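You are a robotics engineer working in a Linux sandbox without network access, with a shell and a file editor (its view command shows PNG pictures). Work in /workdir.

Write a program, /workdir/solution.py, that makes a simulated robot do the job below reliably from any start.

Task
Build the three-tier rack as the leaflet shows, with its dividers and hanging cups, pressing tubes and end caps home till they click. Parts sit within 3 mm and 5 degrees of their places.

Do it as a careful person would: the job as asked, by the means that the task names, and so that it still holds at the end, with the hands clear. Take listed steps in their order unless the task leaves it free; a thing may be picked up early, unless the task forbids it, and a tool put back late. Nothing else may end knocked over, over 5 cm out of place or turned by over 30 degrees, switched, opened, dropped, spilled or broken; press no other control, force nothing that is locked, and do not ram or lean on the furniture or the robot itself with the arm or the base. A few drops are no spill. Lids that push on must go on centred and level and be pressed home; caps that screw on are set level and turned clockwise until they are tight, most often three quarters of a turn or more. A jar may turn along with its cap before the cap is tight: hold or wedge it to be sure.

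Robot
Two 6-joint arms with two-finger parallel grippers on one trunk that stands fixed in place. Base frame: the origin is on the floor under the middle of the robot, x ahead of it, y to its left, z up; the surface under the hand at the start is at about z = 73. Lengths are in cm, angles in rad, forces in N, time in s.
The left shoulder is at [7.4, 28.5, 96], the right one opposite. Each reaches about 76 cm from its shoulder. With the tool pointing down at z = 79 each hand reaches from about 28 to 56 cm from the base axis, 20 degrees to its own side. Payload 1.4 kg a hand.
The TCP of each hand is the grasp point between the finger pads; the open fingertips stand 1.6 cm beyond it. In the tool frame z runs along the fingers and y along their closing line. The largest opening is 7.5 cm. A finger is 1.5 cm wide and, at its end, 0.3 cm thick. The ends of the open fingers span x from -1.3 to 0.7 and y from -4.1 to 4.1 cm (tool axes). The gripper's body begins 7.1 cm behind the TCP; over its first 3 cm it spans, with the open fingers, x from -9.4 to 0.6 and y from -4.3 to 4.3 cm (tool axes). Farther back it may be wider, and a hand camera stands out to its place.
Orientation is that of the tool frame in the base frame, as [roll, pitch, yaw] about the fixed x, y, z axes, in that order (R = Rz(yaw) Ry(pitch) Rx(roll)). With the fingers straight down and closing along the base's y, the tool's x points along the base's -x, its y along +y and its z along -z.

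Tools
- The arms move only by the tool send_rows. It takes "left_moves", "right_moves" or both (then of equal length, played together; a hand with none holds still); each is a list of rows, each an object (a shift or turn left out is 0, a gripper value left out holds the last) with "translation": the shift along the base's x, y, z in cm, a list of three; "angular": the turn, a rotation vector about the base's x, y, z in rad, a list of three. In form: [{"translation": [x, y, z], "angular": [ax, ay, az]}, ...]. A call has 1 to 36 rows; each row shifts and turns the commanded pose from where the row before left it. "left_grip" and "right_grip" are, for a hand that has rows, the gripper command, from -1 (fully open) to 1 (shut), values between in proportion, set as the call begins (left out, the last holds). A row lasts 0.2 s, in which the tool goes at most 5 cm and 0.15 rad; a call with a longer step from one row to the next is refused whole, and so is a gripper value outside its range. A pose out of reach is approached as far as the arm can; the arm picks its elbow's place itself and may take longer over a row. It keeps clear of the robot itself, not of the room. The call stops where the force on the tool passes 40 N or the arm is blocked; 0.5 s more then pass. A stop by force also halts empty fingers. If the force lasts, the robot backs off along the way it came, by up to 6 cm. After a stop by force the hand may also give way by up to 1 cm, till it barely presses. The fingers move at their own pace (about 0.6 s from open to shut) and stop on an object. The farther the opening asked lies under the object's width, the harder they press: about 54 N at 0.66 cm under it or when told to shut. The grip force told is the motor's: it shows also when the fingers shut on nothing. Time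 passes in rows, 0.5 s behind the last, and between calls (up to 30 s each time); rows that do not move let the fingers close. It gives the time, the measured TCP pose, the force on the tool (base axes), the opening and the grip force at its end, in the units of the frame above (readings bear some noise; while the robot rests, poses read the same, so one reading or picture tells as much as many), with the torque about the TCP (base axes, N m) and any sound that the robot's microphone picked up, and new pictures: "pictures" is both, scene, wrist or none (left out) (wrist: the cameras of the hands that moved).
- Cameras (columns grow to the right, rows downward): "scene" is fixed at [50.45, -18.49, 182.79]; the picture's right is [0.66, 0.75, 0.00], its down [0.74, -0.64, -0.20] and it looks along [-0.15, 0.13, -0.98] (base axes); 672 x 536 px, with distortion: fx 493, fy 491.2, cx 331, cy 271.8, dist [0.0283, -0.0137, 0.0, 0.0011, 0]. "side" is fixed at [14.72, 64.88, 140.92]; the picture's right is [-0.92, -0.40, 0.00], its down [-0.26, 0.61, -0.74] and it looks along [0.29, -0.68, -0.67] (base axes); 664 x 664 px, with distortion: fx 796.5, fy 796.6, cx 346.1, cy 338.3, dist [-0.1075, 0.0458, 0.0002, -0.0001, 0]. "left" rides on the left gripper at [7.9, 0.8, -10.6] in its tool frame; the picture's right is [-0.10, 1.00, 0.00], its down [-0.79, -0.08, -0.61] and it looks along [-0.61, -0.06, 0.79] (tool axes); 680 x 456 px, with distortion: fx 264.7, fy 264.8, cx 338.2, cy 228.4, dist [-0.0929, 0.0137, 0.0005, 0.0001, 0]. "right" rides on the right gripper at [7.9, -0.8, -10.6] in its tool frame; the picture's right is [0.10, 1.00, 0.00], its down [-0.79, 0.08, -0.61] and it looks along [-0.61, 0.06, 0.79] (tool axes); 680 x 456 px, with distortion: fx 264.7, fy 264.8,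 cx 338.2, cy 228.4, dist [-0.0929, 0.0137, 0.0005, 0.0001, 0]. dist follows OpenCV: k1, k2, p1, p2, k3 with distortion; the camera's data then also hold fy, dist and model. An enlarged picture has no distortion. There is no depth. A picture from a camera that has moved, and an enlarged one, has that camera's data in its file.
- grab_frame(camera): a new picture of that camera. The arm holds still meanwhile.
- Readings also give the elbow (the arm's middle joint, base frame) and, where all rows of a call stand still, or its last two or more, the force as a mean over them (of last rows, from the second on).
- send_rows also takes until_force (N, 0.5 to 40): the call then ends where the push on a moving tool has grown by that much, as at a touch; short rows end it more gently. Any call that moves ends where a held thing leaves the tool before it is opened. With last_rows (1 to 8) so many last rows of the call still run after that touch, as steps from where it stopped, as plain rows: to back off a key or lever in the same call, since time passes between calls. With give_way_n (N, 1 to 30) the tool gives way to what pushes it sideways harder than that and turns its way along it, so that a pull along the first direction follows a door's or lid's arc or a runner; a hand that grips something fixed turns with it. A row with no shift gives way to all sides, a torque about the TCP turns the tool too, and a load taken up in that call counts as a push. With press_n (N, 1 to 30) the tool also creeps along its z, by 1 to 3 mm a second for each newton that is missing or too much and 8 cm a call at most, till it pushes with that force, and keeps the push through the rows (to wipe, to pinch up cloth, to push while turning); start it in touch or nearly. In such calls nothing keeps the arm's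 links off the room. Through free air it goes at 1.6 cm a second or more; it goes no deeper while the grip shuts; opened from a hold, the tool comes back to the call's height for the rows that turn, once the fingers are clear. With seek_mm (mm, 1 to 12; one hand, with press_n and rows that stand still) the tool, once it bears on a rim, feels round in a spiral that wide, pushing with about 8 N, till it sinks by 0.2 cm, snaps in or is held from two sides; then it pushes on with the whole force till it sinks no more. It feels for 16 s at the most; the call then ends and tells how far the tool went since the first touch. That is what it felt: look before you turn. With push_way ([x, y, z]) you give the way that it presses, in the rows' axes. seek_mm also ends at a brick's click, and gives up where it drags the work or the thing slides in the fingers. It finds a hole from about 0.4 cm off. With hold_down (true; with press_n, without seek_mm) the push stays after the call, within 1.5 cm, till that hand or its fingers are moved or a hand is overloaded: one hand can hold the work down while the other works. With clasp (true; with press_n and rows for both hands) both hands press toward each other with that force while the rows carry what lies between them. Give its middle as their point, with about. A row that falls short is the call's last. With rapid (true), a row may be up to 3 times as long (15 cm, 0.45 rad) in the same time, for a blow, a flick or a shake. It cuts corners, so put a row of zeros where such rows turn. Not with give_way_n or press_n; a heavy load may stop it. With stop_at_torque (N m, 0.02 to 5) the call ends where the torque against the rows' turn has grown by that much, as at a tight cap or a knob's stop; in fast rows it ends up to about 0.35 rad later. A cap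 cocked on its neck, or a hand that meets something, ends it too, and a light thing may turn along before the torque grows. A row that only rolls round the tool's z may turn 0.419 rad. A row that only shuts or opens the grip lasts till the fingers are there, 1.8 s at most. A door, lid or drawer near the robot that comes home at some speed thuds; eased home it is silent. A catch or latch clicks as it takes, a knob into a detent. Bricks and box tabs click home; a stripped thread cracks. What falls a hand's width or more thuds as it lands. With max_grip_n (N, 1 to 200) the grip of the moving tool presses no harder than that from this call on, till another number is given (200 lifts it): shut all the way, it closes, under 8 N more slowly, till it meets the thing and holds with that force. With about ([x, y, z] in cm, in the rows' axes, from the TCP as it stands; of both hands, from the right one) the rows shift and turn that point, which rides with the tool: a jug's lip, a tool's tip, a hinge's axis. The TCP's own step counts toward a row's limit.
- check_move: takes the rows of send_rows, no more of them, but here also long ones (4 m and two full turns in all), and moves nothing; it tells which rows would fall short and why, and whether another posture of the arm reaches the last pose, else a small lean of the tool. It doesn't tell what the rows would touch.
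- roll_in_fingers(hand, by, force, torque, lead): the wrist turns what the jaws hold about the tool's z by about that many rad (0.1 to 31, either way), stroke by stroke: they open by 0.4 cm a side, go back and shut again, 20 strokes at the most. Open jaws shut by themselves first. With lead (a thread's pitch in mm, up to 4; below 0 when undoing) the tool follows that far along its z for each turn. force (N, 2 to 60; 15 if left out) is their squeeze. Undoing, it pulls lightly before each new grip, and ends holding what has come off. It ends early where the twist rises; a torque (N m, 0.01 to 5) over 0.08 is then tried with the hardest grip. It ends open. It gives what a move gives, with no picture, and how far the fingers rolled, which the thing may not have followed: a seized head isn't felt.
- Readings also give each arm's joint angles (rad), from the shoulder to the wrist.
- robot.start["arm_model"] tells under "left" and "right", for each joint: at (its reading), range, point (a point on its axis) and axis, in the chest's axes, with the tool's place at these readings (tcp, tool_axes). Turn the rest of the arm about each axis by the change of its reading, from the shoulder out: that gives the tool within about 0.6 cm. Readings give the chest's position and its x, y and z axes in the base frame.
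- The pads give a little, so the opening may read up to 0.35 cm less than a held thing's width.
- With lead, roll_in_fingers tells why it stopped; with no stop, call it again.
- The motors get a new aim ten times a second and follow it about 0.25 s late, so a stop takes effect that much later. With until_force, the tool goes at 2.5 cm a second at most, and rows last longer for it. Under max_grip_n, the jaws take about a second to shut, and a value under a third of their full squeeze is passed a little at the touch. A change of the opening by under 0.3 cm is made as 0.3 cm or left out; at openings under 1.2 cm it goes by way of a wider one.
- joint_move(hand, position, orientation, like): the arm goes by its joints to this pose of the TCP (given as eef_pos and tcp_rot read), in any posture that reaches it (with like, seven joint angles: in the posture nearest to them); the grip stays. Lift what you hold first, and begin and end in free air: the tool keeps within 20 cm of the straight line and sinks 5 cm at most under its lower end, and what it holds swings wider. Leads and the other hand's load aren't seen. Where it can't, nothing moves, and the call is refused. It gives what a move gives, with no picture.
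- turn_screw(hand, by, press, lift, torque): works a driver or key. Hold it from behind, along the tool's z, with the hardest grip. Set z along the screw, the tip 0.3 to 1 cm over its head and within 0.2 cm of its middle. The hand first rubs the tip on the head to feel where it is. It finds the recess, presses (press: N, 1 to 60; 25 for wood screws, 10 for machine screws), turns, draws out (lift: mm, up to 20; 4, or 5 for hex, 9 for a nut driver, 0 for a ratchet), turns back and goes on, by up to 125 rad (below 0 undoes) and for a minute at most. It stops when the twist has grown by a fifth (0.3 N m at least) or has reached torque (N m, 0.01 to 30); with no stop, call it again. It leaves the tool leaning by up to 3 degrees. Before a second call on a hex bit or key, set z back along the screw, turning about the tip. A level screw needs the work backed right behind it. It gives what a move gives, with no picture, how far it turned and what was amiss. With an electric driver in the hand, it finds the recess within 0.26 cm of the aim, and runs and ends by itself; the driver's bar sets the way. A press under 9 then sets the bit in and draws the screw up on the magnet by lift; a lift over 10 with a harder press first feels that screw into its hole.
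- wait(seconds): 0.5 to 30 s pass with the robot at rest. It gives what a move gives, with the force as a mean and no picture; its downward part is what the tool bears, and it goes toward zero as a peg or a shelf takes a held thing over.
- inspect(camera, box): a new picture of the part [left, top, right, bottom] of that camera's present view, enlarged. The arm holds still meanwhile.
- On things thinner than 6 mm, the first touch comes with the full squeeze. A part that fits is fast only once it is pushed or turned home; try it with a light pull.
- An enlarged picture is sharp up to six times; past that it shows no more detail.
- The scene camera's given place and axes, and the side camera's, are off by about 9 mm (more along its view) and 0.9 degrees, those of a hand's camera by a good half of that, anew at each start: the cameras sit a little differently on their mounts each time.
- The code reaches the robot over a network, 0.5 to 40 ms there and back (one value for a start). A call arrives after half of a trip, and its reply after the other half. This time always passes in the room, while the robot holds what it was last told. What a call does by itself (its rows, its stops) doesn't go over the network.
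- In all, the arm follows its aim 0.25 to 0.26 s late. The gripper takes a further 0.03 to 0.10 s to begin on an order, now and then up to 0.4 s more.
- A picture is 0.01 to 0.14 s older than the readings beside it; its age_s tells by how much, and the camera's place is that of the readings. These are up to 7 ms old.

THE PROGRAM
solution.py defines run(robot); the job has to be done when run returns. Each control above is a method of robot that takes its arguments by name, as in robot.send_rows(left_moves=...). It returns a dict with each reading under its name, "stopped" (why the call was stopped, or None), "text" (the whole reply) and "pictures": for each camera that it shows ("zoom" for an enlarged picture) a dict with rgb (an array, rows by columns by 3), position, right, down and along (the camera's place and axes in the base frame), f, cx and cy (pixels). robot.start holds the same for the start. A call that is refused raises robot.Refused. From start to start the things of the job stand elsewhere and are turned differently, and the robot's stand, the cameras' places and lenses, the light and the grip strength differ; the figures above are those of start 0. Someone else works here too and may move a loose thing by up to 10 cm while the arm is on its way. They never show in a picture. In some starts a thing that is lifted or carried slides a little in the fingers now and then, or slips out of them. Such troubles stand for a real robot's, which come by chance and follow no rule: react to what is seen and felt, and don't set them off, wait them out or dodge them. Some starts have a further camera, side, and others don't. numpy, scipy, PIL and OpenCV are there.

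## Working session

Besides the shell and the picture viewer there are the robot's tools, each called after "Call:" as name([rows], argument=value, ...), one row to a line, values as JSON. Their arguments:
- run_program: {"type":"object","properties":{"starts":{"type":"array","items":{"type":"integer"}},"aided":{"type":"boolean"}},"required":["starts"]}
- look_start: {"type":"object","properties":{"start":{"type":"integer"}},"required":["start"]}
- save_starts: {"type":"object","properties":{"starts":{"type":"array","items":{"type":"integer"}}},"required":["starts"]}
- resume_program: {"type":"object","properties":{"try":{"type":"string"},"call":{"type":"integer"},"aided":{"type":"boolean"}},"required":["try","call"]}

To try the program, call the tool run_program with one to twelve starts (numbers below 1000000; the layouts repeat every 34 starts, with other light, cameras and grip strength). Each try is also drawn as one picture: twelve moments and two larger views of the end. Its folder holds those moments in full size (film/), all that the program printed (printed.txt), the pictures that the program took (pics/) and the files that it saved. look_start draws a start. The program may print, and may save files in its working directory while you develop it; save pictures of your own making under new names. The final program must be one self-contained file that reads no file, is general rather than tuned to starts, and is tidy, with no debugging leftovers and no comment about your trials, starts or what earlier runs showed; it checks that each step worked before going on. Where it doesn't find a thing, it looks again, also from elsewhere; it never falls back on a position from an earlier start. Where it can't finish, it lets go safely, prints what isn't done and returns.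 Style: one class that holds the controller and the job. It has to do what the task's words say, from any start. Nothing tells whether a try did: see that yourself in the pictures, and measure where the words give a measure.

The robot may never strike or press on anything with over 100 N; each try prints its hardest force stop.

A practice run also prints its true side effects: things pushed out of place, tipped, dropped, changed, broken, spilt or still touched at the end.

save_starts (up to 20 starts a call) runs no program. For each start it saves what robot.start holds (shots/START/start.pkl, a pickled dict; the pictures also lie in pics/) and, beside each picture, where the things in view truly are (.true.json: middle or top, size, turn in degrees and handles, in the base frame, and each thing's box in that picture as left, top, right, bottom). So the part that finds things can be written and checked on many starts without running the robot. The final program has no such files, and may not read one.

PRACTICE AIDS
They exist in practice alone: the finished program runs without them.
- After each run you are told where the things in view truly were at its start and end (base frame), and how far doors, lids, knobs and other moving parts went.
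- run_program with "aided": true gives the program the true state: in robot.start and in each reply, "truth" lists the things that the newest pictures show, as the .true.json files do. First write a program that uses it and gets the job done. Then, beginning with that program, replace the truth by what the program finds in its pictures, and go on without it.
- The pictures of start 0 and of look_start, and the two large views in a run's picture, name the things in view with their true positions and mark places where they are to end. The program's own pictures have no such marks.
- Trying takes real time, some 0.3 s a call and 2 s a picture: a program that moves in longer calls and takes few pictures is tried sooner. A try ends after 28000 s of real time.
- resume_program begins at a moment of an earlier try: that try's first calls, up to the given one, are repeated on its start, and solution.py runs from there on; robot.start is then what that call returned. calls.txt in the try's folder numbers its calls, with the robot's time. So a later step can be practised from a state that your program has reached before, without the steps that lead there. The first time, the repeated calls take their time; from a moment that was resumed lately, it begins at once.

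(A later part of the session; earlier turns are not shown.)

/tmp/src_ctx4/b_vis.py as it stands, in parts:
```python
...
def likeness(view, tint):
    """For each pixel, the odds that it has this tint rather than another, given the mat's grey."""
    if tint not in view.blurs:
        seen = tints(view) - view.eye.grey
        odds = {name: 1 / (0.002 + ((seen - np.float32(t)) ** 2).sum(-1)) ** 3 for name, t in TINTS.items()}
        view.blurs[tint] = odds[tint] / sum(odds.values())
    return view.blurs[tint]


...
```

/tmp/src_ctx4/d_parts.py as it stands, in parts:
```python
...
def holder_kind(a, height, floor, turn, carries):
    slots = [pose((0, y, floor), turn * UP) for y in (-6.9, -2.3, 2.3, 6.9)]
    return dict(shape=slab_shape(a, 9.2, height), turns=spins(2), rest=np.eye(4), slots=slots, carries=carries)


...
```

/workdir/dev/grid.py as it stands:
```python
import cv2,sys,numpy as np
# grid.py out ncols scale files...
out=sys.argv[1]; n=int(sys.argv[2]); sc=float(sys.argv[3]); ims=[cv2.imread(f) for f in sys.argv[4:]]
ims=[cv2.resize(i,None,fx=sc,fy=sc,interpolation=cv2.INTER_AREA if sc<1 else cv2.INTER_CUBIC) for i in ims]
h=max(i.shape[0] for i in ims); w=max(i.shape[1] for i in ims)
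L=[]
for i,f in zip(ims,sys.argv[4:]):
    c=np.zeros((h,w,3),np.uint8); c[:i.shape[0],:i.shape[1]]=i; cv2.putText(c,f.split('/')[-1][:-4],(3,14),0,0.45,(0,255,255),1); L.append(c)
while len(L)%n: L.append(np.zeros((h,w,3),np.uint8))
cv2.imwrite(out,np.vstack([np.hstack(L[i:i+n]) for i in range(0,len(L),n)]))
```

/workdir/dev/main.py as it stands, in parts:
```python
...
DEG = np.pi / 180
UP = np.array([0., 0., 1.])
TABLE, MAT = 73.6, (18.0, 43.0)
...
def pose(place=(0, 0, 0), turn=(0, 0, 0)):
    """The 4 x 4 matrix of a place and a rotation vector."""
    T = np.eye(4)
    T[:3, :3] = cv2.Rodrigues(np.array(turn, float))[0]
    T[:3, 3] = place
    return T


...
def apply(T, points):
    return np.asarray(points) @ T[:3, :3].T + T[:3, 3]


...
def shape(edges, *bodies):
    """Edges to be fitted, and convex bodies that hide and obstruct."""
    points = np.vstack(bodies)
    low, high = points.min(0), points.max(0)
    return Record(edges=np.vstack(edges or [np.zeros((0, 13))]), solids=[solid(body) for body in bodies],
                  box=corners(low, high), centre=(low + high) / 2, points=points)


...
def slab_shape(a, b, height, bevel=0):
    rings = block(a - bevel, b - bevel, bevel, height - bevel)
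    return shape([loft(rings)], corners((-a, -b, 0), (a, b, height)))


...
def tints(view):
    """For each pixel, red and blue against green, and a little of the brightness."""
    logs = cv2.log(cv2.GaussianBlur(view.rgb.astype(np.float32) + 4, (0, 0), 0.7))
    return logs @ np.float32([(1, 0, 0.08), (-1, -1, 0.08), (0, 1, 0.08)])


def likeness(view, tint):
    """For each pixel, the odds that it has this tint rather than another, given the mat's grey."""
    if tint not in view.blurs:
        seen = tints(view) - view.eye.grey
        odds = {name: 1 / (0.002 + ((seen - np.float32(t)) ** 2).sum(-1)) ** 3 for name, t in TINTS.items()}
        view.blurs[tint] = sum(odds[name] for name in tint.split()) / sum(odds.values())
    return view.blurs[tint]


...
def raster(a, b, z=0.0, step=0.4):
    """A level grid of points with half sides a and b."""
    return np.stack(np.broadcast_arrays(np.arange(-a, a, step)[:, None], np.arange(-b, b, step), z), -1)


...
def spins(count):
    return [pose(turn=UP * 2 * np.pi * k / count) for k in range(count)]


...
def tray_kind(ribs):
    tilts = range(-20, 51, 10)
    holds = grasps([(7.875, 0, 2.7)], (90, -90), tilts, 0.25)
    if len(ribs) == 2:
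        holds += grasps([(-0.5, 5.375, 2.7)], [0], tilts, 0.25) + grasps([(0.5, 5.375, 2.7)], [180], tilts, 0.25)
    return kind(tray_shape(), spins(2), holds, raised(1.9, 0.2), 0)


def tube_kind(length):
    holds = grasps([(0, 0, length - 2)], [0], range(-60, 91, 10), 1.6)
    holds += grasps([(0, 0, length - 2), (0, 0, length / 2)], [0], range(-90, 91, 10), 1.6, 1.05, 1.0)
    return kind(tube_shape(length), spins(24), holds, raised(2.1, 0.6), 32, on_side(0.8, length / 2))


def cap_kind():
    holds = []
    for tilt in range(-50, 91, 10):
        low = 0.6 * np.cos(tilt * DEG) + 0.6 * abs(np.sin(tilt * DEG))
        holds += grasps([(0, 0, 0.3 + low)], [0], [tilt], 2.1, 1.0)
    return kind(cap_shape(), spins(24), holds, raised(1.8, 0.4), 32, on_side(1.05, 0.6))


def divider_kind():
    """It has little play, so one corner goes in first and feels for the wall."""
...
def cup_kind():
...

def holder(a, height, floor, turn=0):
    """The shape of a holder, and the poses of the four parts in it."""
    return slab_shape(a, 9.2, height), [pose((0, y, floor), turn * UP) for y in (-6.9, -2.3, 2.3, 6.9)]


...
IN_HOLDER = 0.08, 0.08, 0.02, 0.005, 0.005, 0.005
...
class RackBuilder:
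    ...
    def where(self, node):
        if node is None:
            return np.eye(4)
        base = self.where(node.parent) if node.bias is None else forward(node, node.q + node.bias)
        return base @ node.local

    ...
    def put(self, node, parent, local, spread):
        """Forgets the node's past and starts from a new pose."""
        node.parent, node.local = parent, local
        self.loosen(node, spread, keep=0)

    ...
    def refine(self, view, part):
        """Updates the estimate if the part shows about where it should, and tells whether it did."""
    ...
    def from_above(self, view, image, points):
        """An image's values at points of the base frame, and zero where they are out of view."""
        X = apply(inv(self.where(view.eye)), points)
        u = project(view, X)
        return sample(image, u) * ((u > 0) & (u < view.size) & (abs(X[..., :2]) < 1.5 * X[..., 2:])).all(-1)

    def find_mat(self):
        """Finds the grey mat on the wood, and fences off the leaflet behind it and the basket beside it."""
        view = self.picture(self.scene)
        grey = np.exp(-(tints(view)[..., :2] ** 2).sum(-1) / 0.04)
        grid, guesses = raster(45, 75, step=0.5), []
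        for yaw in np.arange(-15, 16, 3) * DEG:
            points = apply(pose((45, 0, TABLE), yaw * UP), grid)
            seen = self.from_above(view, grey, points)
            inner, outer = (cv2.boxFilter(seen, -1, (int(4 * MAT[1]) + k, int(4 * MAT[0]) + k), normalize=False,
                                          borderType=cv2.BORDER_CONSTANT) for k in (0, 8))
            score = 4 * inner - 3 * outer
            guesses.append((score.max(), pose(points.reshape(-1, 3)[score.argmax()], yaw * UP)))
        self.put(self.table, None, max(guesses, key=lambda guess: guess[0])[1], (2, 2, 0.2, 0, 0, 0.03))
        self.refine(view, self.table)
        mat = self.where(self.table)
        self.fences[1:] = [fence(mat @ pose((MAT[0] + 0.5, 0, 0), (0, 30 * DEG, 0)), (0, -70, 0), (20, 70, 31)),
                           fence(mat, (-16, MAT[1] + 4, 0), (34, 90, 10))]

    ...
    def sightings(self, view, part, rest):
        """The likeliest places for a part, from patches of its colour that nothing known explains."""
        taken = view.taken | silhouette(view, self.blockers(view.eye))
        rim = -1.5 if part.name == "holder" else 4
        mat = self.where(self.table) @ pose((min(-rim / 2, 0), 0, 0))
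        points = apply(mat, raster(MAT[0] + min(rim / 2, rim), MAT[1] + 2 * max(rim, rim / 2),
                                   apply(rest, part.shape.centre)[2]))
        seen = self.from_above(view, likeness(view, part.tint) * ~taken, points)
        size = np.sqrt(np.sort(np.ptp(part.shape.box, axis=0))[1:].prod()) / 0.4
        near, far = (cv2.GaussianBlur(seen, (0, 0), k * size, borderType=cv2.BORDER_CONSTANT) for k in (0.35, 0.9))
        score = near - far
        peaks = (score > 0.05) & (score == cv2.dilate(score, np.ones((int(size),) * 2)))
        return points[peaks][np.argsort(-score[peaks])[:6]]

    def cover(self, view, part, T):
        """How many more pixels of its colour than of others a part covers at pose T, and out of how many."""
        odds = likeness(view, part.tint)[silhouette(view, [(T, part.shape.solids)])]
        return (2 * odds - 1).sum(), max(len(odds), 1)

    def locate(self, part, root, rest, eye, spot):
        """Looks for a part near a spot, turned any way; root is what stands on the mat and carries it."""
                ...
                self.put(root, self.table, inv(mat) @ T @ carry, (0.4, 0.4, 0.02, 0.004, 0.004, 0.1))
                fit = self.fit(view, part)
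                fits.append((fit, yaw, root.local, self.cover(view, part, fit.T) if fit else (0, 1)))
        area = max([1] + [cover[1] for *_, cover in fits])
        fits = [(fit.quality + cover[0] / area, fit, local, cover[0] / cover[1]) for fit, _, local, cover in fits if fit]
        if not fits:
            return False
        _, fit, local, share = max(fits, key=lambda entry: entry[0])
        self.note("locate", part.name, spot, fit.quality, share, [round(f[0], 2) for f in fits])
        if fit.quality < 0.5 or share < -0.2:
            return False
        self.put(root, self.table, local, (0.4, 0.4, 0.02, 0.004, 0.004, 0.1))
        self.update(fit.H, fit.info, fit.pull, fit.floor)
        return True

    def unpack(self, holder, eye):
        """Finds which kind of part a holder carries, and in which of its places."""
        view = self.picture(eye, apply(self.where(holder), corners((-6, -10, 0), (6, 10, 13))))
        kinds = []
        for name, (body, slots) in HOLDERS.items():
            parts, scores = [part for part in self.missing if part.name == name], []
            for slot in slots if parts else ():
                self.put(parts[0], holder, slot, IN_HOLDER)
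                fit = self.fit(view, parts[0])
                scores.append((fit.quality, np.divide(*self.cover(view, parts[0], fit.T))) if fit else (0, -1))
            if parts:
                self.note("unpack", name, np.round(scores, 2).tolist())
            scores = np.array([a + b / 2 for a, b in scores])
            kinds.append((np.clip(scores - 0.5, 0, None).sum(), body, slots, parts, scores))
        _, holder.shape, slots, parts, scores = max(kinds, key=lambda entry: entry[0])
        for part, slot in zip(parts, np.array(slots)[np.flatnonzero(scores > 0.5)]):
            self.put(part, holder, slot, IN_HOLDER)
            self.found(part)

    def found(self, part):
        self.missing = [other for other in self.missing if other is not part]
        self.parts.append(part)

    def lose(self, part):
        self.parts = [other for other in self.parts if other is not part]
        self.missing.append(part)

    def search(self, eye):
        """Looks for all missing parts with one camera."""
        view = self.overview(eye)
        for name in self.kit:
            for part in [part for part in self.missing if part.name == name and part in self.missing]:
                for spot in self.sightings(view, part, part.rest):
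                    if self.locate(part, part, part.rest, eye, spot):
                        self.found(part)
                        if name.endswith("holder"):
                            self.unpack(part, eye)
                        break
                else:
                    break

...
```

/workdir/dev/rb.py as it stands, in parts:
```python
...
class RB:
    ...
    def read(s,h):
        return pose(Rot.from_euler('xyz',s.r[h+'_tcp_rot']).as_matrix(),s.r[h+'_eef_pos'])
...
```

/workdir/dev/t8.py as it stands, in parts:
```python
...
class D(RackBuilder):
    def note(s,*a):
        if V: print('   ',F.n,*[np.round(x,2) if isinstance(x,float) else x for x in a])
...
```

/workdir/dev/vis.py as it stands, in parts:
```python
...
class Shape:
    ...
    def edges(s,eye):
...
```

View /workdir/dev/g.png

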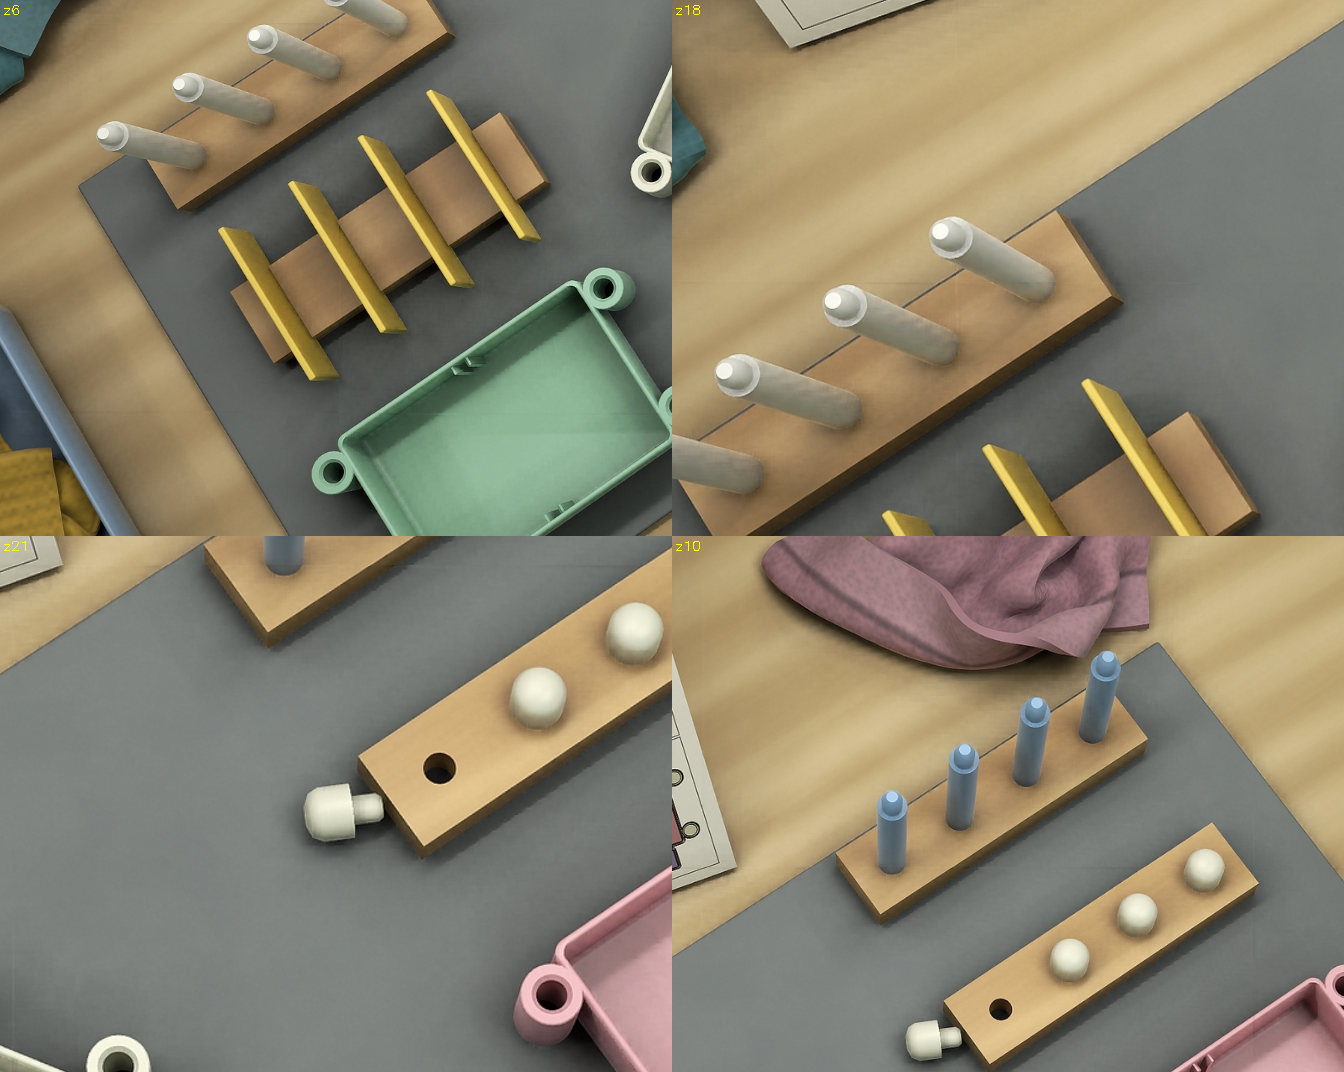

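```bash
cd /workdir && python3 - <<'E'
d='dev/src/d_parts.py'
s=open(d).read(); s=s[:s.index('def holder(')]+'''def holder_kind(a, height, floor, turn, carries):
    """Its edges leave out what its four parts may hide."""
    body, places = slab_shape(a, 9.2, height), np.array([-6.9, -2.3, 2.3, 6.9])
    body.edges = body.edges[abs(body.edges[:, 1, None] - places).min(1) > 1]
    return dict(shape=body, turns=spins(2), rest=np.eye(4), carries=carries,
                slots=np.array([pose((0, y, floor), turn * UP) for y in places]))


def kit():
    """Each kind of part with its number and its tint, in the order in which to look for them."""
    return {"green tray": (1, "green", tray_kind([0])), "pink tray": (1, "pink", tray_kind([0])),
            "cream tray": (1, "cream", tray_kind((-2.7, 2.7))), "cup": (2, "purple", cup_kind()),
            "holder": (3, "wood", holder_kind(2.2, 1.8, 1.8, 0, ["white tube", "blue tube", "cap"])),
            "divider holder": (1, "wood", holder_kind(2.5, 1.6, 0.6, np.pi / 2, ["divider"])),
            "divider": (4, "yellow", divider_kind()), "blue tube": (4, "blue", tube_kind(7.5)),
            "white tube": (4, "cream", tube_kind(10)), "cap": (4, "cream", cap_kind())}
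'''
open(d,'w').write(s)
s=open('dev/src/b_vis.py').read()
s=s.replace('sum(odds[name] for name in tint.split()) / sum','odds[tint] / sum')
s+='''

def patches(image, sides, yaws, rim):
    """For each pixel, how much brighter than its rim a rectangle there is at best, and at which yaw."""
    half = int(norm(sides) / 2 + rim + 1)
    x, y = np.mgrid[-half:half + 1, -half:half + 1]
    scores = []
    for yaw in yaws:
        w = (x + 1j * y) * np.exp(-1j * yaw)
        out = np.maximum(abs(w.real) - sides[0] / 2, abs(w.imag) - sides[1] / 2)
        inner, outer = out < 0, (out > 0) & (out < rim)
        scores.append(cv2.filter2D(image, -1, inner / inner.sum() - outer / outer.sum(),
                                   borderType=cv2.BORDER_CONSTANT))
    return np.max(scores, 0), yaws[np.argmax(scores, 0)]
'''
open('dev/src/b_vis.py','w').write(s)
s=open('dev/src/f_find.py').read()
a,b=s.index('        grid, guesses = raster(45'),s.index('        self.refine(view, self.table)')
s=s[:a]+'''        points = raster(45, 75, TABLE, 0.5) + (45, 0, 0)
        score, yaw = patches(self.from_above(view, grey, points), 4 * np.array(MAT), np.arange(-15, 16, 3) * DEG, 4)
        best = np.unravel_index(score.argmax(), score.shape)
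        self.put(self.table, None, pose(points[best], yaw[best] * UP), (2, 2, 0.2, 0, 0, 0.03))
'''+s[b:]
a,b=s.index('        rim = -1.5'),s.index('    def cover')
s=s[:a]+'''        box = apply(rest, part.shape.box)
        rim = -1.5 if part.tint == "wood" else 8
        points = raster(*np.add(MAT, rim), box[:, 2].mean())
        points = apply(self.where(self.table), points[points[:, 0, 0] < MAT[0]])
        seen = self.from_above(view, likeness(view, part.tint) * ~taken, points)
        sides = np.ptp(box, axis=0)[:2] / 0.4
        score = patches(seen, sides, np.arange(0, 180, 10) * DEG, 4)[0]
        peaks = (score > 0.12) & (score == cv2.dilate(score, np.ones((int(2 * sides.min()),) * 2)))
        return points[peaks][np.argsort(-score[peaks])[:6]]

'''+s[b:]
a,b=s.index('        kinds = []'),s.index('    def found')
s=s[:a]+'''        kinds = []
        for name in holder.carries:
            parts, scores = [part for part in self.missing if part.name == name], np.zeros(4)
            for k, slot in enumerate(holder.slots if parts else ()):
                self.put(parts[0], holder, slot, IN_HOLDER)
                fit = self.fit(view, parts[0])
                scores[k] = fit.quality + np.divide(*self.cover(view, parts[0], fit.T)) / 2 if fit else 0
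            self.note("unpack", name, scores)
            kinds.append((np.clip(scores - 0.4, 0, None).sum(), parts, holder.slots[scores > 0.4]))
        for part, slot in zip(*max(kinds, key=lambda entry: entry[0])[1:]):
            self.put(part, holder, slot, IN_HOLDER)
            self.found(part)

'''+s[b:]
s=s.replace('self.note("locate", part.name, spot, fit.quality, share, [round(f[0], 2) for f in fits])','self.note("locate", part.name, spot, fit.quality, float(share), np.array([f[0] for f in fits]))')
open('dev/src/f_find.py','w').write(s)
E
cat dev/src/*.py > dev/main.py; python3 dev/t8.py 3 -v;  python3 dev/t8.py 0 1 2 4 5 6 7 8 9 10 11 -v > /tmp/o.txt; grep -v '^ ' /tmp/o.txt
```

```text
    1 locate green tray [38.4 38.  75.4] 0.88 0.93 [ 1.82  1.82  1.82 -0.56]
    2 locate pink tray [ 38.67 -21.17  75.38] 0.87 0.92 [1.78 1.77 0.21 1.78]
    3 locate cream tray [47.59 13.09 75.38] 0.89 0.75 [1.64 0.57 0.62 0.63]
    4 locate cup [31.52 18.11 76.  ] 0.87 0.8 [1.6  1.28 1.66 0.84]
    5 locate cup [33.69 -5.76 76.  ] 0.82 0.75 [1.54 1.24 1.53 0.62]
    6 locate holder [ 61.75 -20.04  74.48] 0.79 0.45 [1.23 1.23 0.38 0.17]
    7 unpack white tube [0.1  0.1  0.09 0.08]
    7 unpack blue tube [1.01 0.98 0.95 1.04]
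    7 unpack cap [-0.11 -0.06 -0.02 -0.01]
    8 locate holder [ 51.76 -20.3   74.48] 0.91 0.7 [ 1.6   1.6   1.6  -0.24]
    9 unpack white tube [-0.15 -0.13 -0.1  -0.48]
    9 unpack blue tube [0. 0. 0. 0.]
    9 unpack cap [ 1.26  1.2   1.21 -0.47]
    10 locate holder [61.11 37.91 74.48] 0.76 0.5 [1.26 1.26 0.26 0.14]
    11 unpack white tube [0.96 1.01 1.03 1.12]
    11 unpack blue tube [0. 0. 0. 0.]
    11 unpack cap [-0.02 -0.02  0.06  0.44]
    12 locate divider holder [51.12 36.1  74.38] 0.87 0.37 [ 1.24  0.08  1.24 -0.13]
    13 unpack divider [1.38 1.38 1.38 1.38]
    14 locate cap [52.47 -9.42 74.63] 0.87 0.78 [1.61 1.62 0.93 0.75]
3 10s 14 missing [] loose ['cap'] cupyaw [0, 0]
0 9s 13 missing [] loose [] cupyaw [0, 0]
1 26s 39 missing ['cream tray', 'cup', 'divider holder', 'divider', 'divider', 'divider', 'divider', 'cap'] loose [] cupyaw [1]
2 9s 13 missing [] loose [] cupyaw [0, 0]
4 11s 14 missing [] loose ['cap'] cupyaw [0, 0]
5 21s 34 missing ['blue tube', 'blue tube', 'blue tube', 'blue tube'] loose ['cap'] cupyaw [0, 0]
6 9s 14 missing [] loose [] cupyaw [0, 0]
7 23s 32 missing ['green tray', 'cream tray', 'divider', 'divider', 'divider', 'divider', 'blue tube', 'blue tube', 'blue tube', 'blue tube', 'white tube', 'white tube', 'white tube', 'white tube'] loose [] cupyaw [0, 0]
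8 18s 28 missing ['green tray', 'pink tray', 'cup', 'holder', 'holder', 'divider holder', 'divider', 'divider', 'divider', 'divider', 'blue tube', 'blue tube', 'blue tube', 'blue tube', 'white tube', 'white tube', 'white tube', 'white tube', 'cap', 'cap'] loose [] cupyaw [0]
9 21s 31 missing ['green tray', 'pink tray', 'cream tray', 'cup', 'cup', 'holder', 'holder', 'holder', 'divider', 'divider', 'divider', 'divider', 'blue tube', 'blue tube', 'blue tube', 'blue tube', 'cap', 'cap', 'cap', 'cap'] loose ['white tube', 'white tube', 'white tube', 'white tube'] cupyaw []
10 11s 18 missing ['white tube', 'white tube', 'white tube', 'white tube'] loose [] cupyaw [0, 0]
11 14s 21 missing ['divider', 'divider', 'divider', 'divider', 'white tube', 'white tube', 'white tube', 'white tube'] loose [] cupyaw [0, 0]
```

```bash
cd /workdir && python3 dev/grid.py dev/g.png 3 0.62 /tmp/s1.png /tmp/s7.png /tmp/s8.png /tmp/s9.png /tmp/s10.png /tmp/s11.png; python3 dev/t8.py 11 -v | head -16
```

```text
    1 locate green tray [26.3 28.  75.4] 0.87 0.96 [1.8  0.38 1.8  0.4 ]
    2 locate pink tray [ 25.51 -34.04  75.38] 0.89 0.94 [1.76 1.75 0.34 0.53]
    3 locate cream tray [45.96 -2.69 75.38] 0.88 0.73 [1.61 0.81 0.82 0.64]
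    4 locate cup [32.72 -9.31 76.  ] 0.78 0.79 [1.57 1.31 1.57 1.29]
    5 locate cup [ 44.39 -18.5   76.  ] 0.56 0.79 [1.28 0.99 0.78 0.61]
    6 locate holder [ 49.57 -30.82  74.48] 0.72 0.37 [ 1.07  1.07  0.25 -0.13]
    7 unpack white tube [ 0.09 -0.01  0.03  0.01]
    7 unpack blue tube [0.83 0.79 0.85 0.79]
    7 unpack cap [-0.42 -0.36 -0.13 -0.35]
    8 locate holder [ 39.21 -30.31  74.48] 0.92 0.6 [ 1.49  1.49 -0.27 -0.26]
    9 unpack white tube [-0.09 -0.08 -0.14 -0.16]
    9 unpack blue tube [0. 0. 0. 0.]
    9 unpack cap [1.27 1.22 1.22 1.23]
    10 locate holder [40.64 25.07 74.48] 0.54 0.52 [ 1.06  1.06 -0.1  -0.19]
    11 unpack white tube [-0.13 -0.33 -0.43 -0.47]
    11 unpack blue tube [0. 0. 0. 0.]
```

View /workdir/dev/g.png

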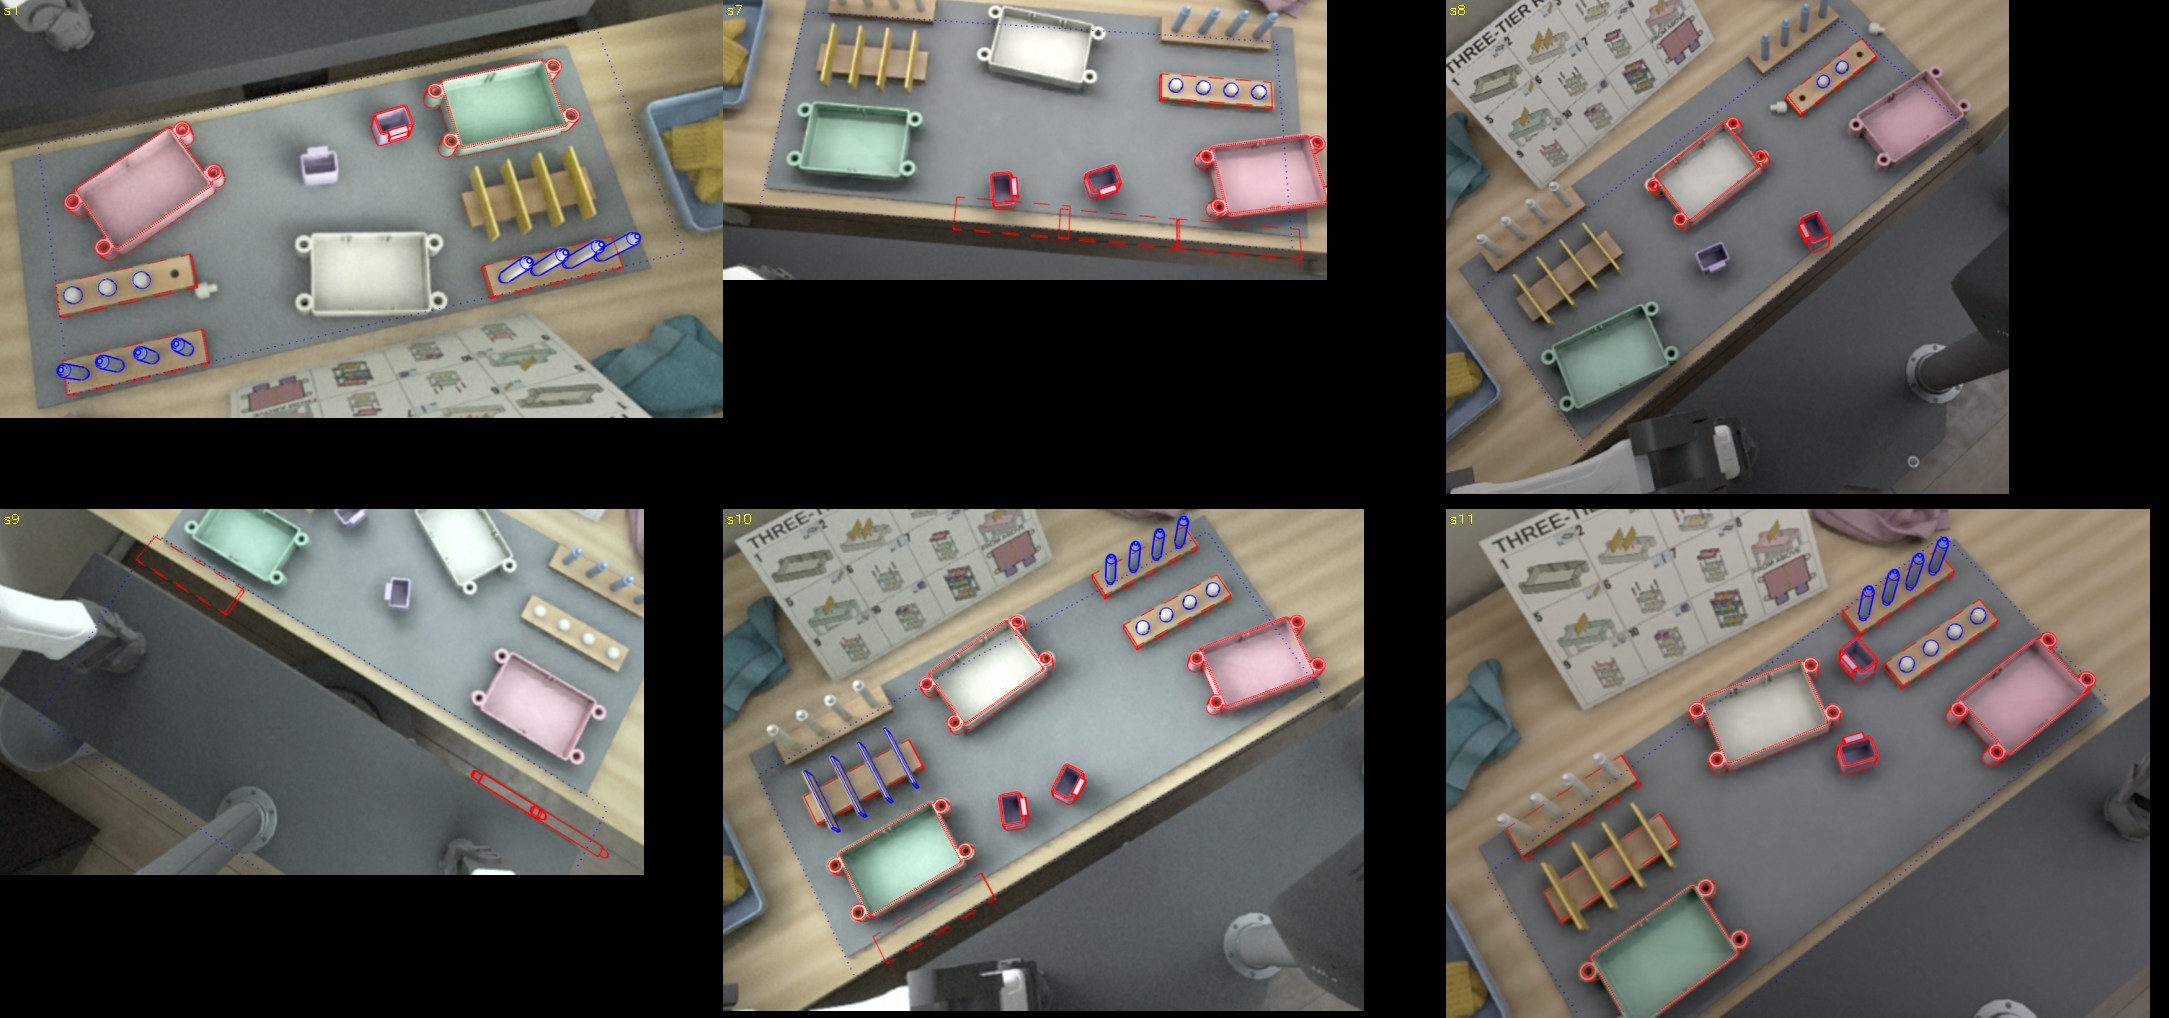

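```bash
cd /workdir && python3 - <<'E'
s=open('dev/src/f_find.py').read()
s=s.replace('''        grey = np.exp(-(tints(view)[..., :2] ** 2).sum(-1) / 0.04)
''','''        wood = np.clip(tints(view) @ np.float32((2, -2, 0)), 0, 1)
''')
s=s.replace('patches(self.from_above(view, grey, points), 4 * np.array(MAT), np.arange(-15, 16, 3) * DEG, 4)','patches(-self.from_above(view, wood, points), 4 * np.array(MAT), np.arange(-14, 15, 2) * DEG, 4)')
s=s.replace('(2, 2, 0.2, 0, 0, 0.03)','(0.5, 0.5, 0.2, 0, 0, 0.015)')
s=s.replace('''            self.found(part)

    def found''','''            self.found(part)
        return len(self.family(holder)) > 1

    def family(self, root):
        """A part and all that it carries."""
        return [root] + [member for part in self.parts if part.parent is root for member in self.family(part)]

    def found''')
s=s.replace('''                    if self.locate(part, part, part.rest, eye, spot):
                        self.found(part)
                        if name.endswith("holder"):
                            self.unpack(part, eye)
                        break
''','''                    if self.locate(part, part, part.rest, eye, spot):
                        self.found(part)
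                        if not name.endswith("holder") or self.unpack(part, eye):
                            break
                        self.lose(part)
''')
open('dev/src/f_find.py','w').write(s)
E
cat dev/src/*.py > dev/main.py; (python3 dev/t8.py 0 1 2 3 4 5 -v > /tmp/o1.txt & python3 dev/t8.py 6 7 8 9 10 11 -v > /tmp/o2.txt; wait); cat /tmp/o1.txt /tmp/o2.txt > /tmp/o.txt; grep -v '^ ' /tmp/o.txt; awk '/locate/{print}' /tmp/o.txt | sed 's/\[[^]]*\]//g' | awk '{q=$(NF-1); s=$NF; if (q<0.72 || s<0.3) print}'
```

```text
0 10s 13 missing [] loose [] cupyaw [0, 0]
1 27s 39 missing ['green tray', 'divider holder', 'divider', 'divider', 'divider', 'divider', 'blue tube', 'blue tube', 'blue tube', 'cap'] loose [] cupyaw [3, 0]
2 12s 17 missing ['white tube'] loose [] cupyaw [0, 0]
3 11s 14 missing [] loose ['cap'] cupyaw [0, 0]
4 20s 25 missing ['white tube', 'white tube', 'white tube', 'white tube', 'holder'] loose ['cap'] cupyaw [0, 0]
5 10s 14 missing [] loose ['cap'] cupyaw [0, 0]
6 10s 14 missing [] loose [] cupyaw [-1, -1]
7 21s 28 missing ['green tray', 'pink tray', 'cream tray', 'holder', 'blue tube', 'blue tube', 'blue tube', 'blue tube', 'white tube', 'white tube', 'white tube', 'white tube', 'cap', 'cap', 'holder'] loose [] cupyaw [2, 0]
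8 20s 30 missing ['green tray', 'holder', 'blue tube', 'blue tube', 'blue tube', 'blue tube', 'white tube', 'white tube', 'white tube', 'white tube', 'holder'] loose ['cap', 'cap'] cupyaw [0, 0]
9 11s 15 missing ['blue tube', 'blue tube'] loose [] cupyaw [0, 0]
10 13s 18 missing ['white tube', 'white tube', 'white tube', 'white tube', 'holder'] loose [] cupyaw [0, 1]
11 11s 15 missing [] loose [] cupyaw [-1, -1]
    5 locate cup  0.69 0.43 
    12 locate divider holder  0.72 0.15 
    1 locate green tray  0.5 0.73 
    3 locate cream tray  0.51 0.79 
    4 locate cup  0.54 0.45 
    5 locate cup  0.54 0.34 
    6 locate holder  0.29 0.7 
    7 locate holder  0.33 0.99 
    10 locate holder  0.24 0.68 
    11 locate holder  0.13 0.88 
    12 locate holder  0.72 0.25 
    14 locate holder  0.3 0.98 
    15 locate holder  0.39 0.99 
    16 locate holder  0.19 0.1 
    17 locate holder  0.59 0.43 
    19 locate divider holder  0.28 0.98 
    20 locate divider holder  0.41 0.98 
    21 locate divider holder  0.44 -0.33 
    22 locate divider holder  0.25 0.08 
    23 locate divider holder  0.35 -0.43 
    24 locate divider holder  0.35 -0.35 
    25 locate divider  0.17 0.95 
    26 locate divider  0.31 0.2 
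    27 locate divider  0.29 0.31 
    28 locate divider  0.35 0.43 
    29 locate divider  0.29 0.1 
    30 locate divider  0.46 -0.77 
    31 locate blue tube  0.43 0.08 
    32 locate blue tube  0.32 -0.16 
    33 locate blue tube  0.29 0.6 
    34 locate cap  0.38 0.73 
    35 locate cap  0.29 -0.32 
    36 locate cap  0.33 -0.37 
    37 locate cap  0.29 -0.68 
    38 locate cap  0.49 -0.78 
    39 locate cap  0.28 -0.65 
    5 locate cup  0.68 0.59 
    8 locate holder  0.76 0.23 
    14 locate white tube  0.29 -0.89 
    15 locate white tube  0.12 -0.7 
    16 locate white tube  0.5 -0.92 
    17 locate white tube  0.31 -0.95 
    8 locate holder  0.29 -0.15 
    9 locate holder  0.65 0.03 
    11 locate holder  0.43 -0.14 
    14 locate holder  0.28 -0.15 
    15 locate holder  0.65 0.03 
    17 locate divider holder  0.97 0.03 
    19 locate white tube  0.22 -0.62 
    20 locate white tube  0.33 -0.99 
    21 locate white tube  0.3 -0.99 
    22 locate white tube  0.51 -0.77 
    23 locate white tube  0.2 -0.7 
    24 locate white tube  0.34 -0.99 
    6 locate holder  0.63 0.66 
    8 locate holder  0.69 0.47 
    10 locate holder  0.45 0.4 
    1 locate green tray  0.31 0.88 
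    2 locate pink tray  0.32 0.9 
    3 locate cream tray  0.38 0.48 
    4 locate cup  0.62 0.63 
    5 locate cup  0.52 0.68 
    6 locate holder  0.62 0.56 
    8 locate holder  0.34 0.4 
    9 locate holder  0.4 0.24 
    10 locate holder  0.28 -0.04 
    11 locate holder  0.55 0.1 
    13 locate divider holder  0.5 0.33 
    15 locate blue tube  0.24 0.52 
    16 locate blue tube  0.49 -0.05 
    17 locate white tube  0.42 -0.39 
    18 locate white tube  0.54 -0.63 
    19 locate white tube  0.51 -0.63 
    20 locate white tube  0.39 -0.38 
    21 locate white tube  0.36 -0.37 
    22 locate white tube  0.16 -0.09 
    23 locate cap  0.16 0.36 
    24 locate cap  0.26 0.91 
    25 locate cap  0.26 0.43 
    26 locate cap  0.38 0.5 
    27 locate cap  0.27 0.61 
    28 locate cap  0.21 0.31 
    1 locate green tray  0.45 0.89 
    2 locate pink tray  0.62 0.9 
    3 locate cream tray  0.55 0.52 
    6 locate holder  0.57 0.68 
    8 locate holder  0.36 0.59 
    9 locate holder  0.44 -0.15 
    10 locate holder  0.34 0.34 
    11 locate holder  0.3 -0.13 
    12 locate holder  0.51 0.17 
    14 locate holder  0.53 0.25 
    18 locate blue tube  0.32 0.17 
    19 locate blue tube  0.22 -0.47 
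    20 locate white tube  0.17 -0.58 
    21 locate white tube  0.28 -0.77 
    22 locate white tube  0.19 -0.35 
    23 locate white tube  0.45 -0.22 
    24 locate white tube  0.24 -0.35 
    25 locate white tube  0.64 -0.36 
    26 locate cap  0.46 0.82 
    27 locate cap  0.64 0.77 
    28 locate cap  0.48 0.81 
    29 locate cap  0.29 0.14 
    8 locate holder  0.71 0.57 
    12 locate divider holder  0.78 0.21 
    14 locate blue tube  0.37 0.14 
    15 locate blue tube  0.39 0.3 
    3 locate cream tray  0.9 0.28 
    14 locate holder  0.66 0.54 
    18 locate white tube  0.36 -0.88 
    4 locate cup  0.57 0.79 
    8 locate holder  0.71 0.37 
    10 locate holder  0.54 0.51 
```

```bash
cd /workdir && sed -i '/self.refine(view, self.table)/d' dev/src/f_find.py && cat dev/src/*.py > dev/main.py; (python3 dev/t8.py 0 1 2 3 4 5 -v > /tmp/o1.txt & python3 dev/t8.py 6 7 8 9 10 11 -v > /tmp/o2.txt; wait); cat /tmp/o1.txt /tmp/o2.txt > /tmp/o.txt; grep -v '^ ' /tmp/o.txt; awk '/locate/{print}' /tmp/o.txt | sed 's/\[[^]]*\]//g' | awk '{q=$(NF-1); s=$NF; if (q<0.72 || s<0.3) printf "%s;", $0}' | tr -s ' ' | sed 's/locate//g'; python3 dev/grid.py dev/g.png 3 0.55 /tmp/s1.png /tmp/s2.png /tmp/s4.png /tmp/s7.png /tmp/s8.png /tmp/s10.png
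```

```text
0 10s 13 missing [] loose [] cupyaw [0, 0]
1 27s 38 missing ['holder', 'holder', 'divider holder', 'divider', 'divider', 'divider', 'divider', 'blue tube', 'blue tube', 'blue tube', 'blue tube', 'white tube', 'white tube', 'white tube', 'white tube', 'cap'] loose [] cupyaw [1, 2]
2 12s 17 missing ['white tube'] loose [] cupyaw [0, 0]
3 10s 14 missing [] loose ['cap'] cupyaw [0, 0]
4 18s 25 missing ['white tube', 'white tube', 'white tube', 'white tube', 'holder'] loose ['cap'] cupyaw [0, 0]
5 8s 14 missing [] loose ['cap'] cupyaw [0, 0]
6 10s 14 missing [] loose [] cupyaw [-1, -1]
7 10s 13 missing [] loose [] cupyaw [0, 0]
8 14s 22 missing ['cap'] loose ['cap'] cupyaw [0, 0]
9 10s 15 missing ['blue tube', 'blue tube'] loose [] cupyaw [0, 0]
10 12s 18 missing ['white tube', 'white tube', 'white tube', 'white tube', 'holder'] loose [] cupyaw [0, 1]
11 10s 15 missing [] loose [] cupyaw [-1, -1]
 5  cup 0.69 0.43 ; 12  divider holder 0.72 0.15 ; 4  cup 0.69 0.43 ; 5  cup 0.7 0.3 ; 8  holder 0.39 0.29 ; 9  holder 0.52 -0.36 ; 10  holder 0.32 -0.26 ; 11  holder 0.52 -0.34 ; 12  holder 0.46 -0.2 ; 13  divider holder 0.16 0.17 ; 14  divider holder 0.25 -0.12 ; 15  divider holder 0.36 -0.65 ; 16  divider holder 0.3 -0.11 ; 17  divider holder 0.8 -0.32 ; 18  divider 0.33 0.24 ; 19  divider 0.25 0.47 ; 20  divider 0.26 0.29 ; 21  divider 0.29 0.12 ; 22  blue tube 0.28 -0.05 ; 23  blue tube 0.39 0.27 ; 24  blue tube 0.19 -0.58 ; 25  blue tube 0.13 -0.51 ; 26  blue tube 0.3 -0.59 ; 27  white tube 0.4 0.06 ; 28  white tube 0.36 0.11 ; 29  white tube 0.45 -0.88 ; 30  white tube 0.14 -0.47 ; 31  white tube 0.53 -0.91 ; 32  white tube 0.47 -0.92 ; 33  cap 0.37 0.82 ; 34  cap 0.38 0.65 ; 35  cap 0.33 0.52 ; 36  cap 0.38 0.42 ; 37  cap 0.35 0.53 ; 38  cap 0.29 -0.85 ; 5  cup 0.68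 0.59 ; 8  holder 0.76 0.23 ; 14  white tube 0.29 -0.89 ; 15  white tube 0.12 -0.7 ; 16  white tube 0.5 -0.92 ; 17  white tube 0.31 -0.95 ; 8  holder 0.29 -0.15 ; 9  holder 0.65 0.03 ; 11  holder 0.43 -0.14 ; 14  holder 0.28 -0.15 ; 15  holder 0.65 0.03 ; 17  divider holder 0.97 0.03 ; 19  white tube 0.22 -0.62 ; 20  white tube 0.33 -0.99 ; 21  white tube 0.3 -0.99 ; 22  white tube 0.51 -0.77 ; 23  white tube 0.2 -0.7 ; 24  white tube 0.34 -0.99 ; 6  holder 0.63 0.66 ; 8  holder 0.69 0.47 ; 10  holder 0.45 0.4 ; 6  holder 0.64 0.61 ; 12  holder 0.71 0.37 ; 17  cap 0.35 0.69 ; 18  cap 0.61 -0.86 ; 19  cap 0.31 -0.78 ; 20  cap 0.41 -0.79 ; 21  cap 0.11 -0.78 ; 22  cap 0.12 -0.89 ; 8  holder 0.71 0.57 ; 12  divider holder 0.78 0.21 ; 14  blue tube 0.37 0.14 ; 15  blue tube 0.39 0.3 ; 3  cream tray 0.9 0.28 ; 14  holder 0.66 0.54 ; 18  white tube 0.36 -0.88 ; 4  cup 0.57 0.79 ; 8  holder 0.71 0.37 ; 10  holder 0.54 0.51 ;
```

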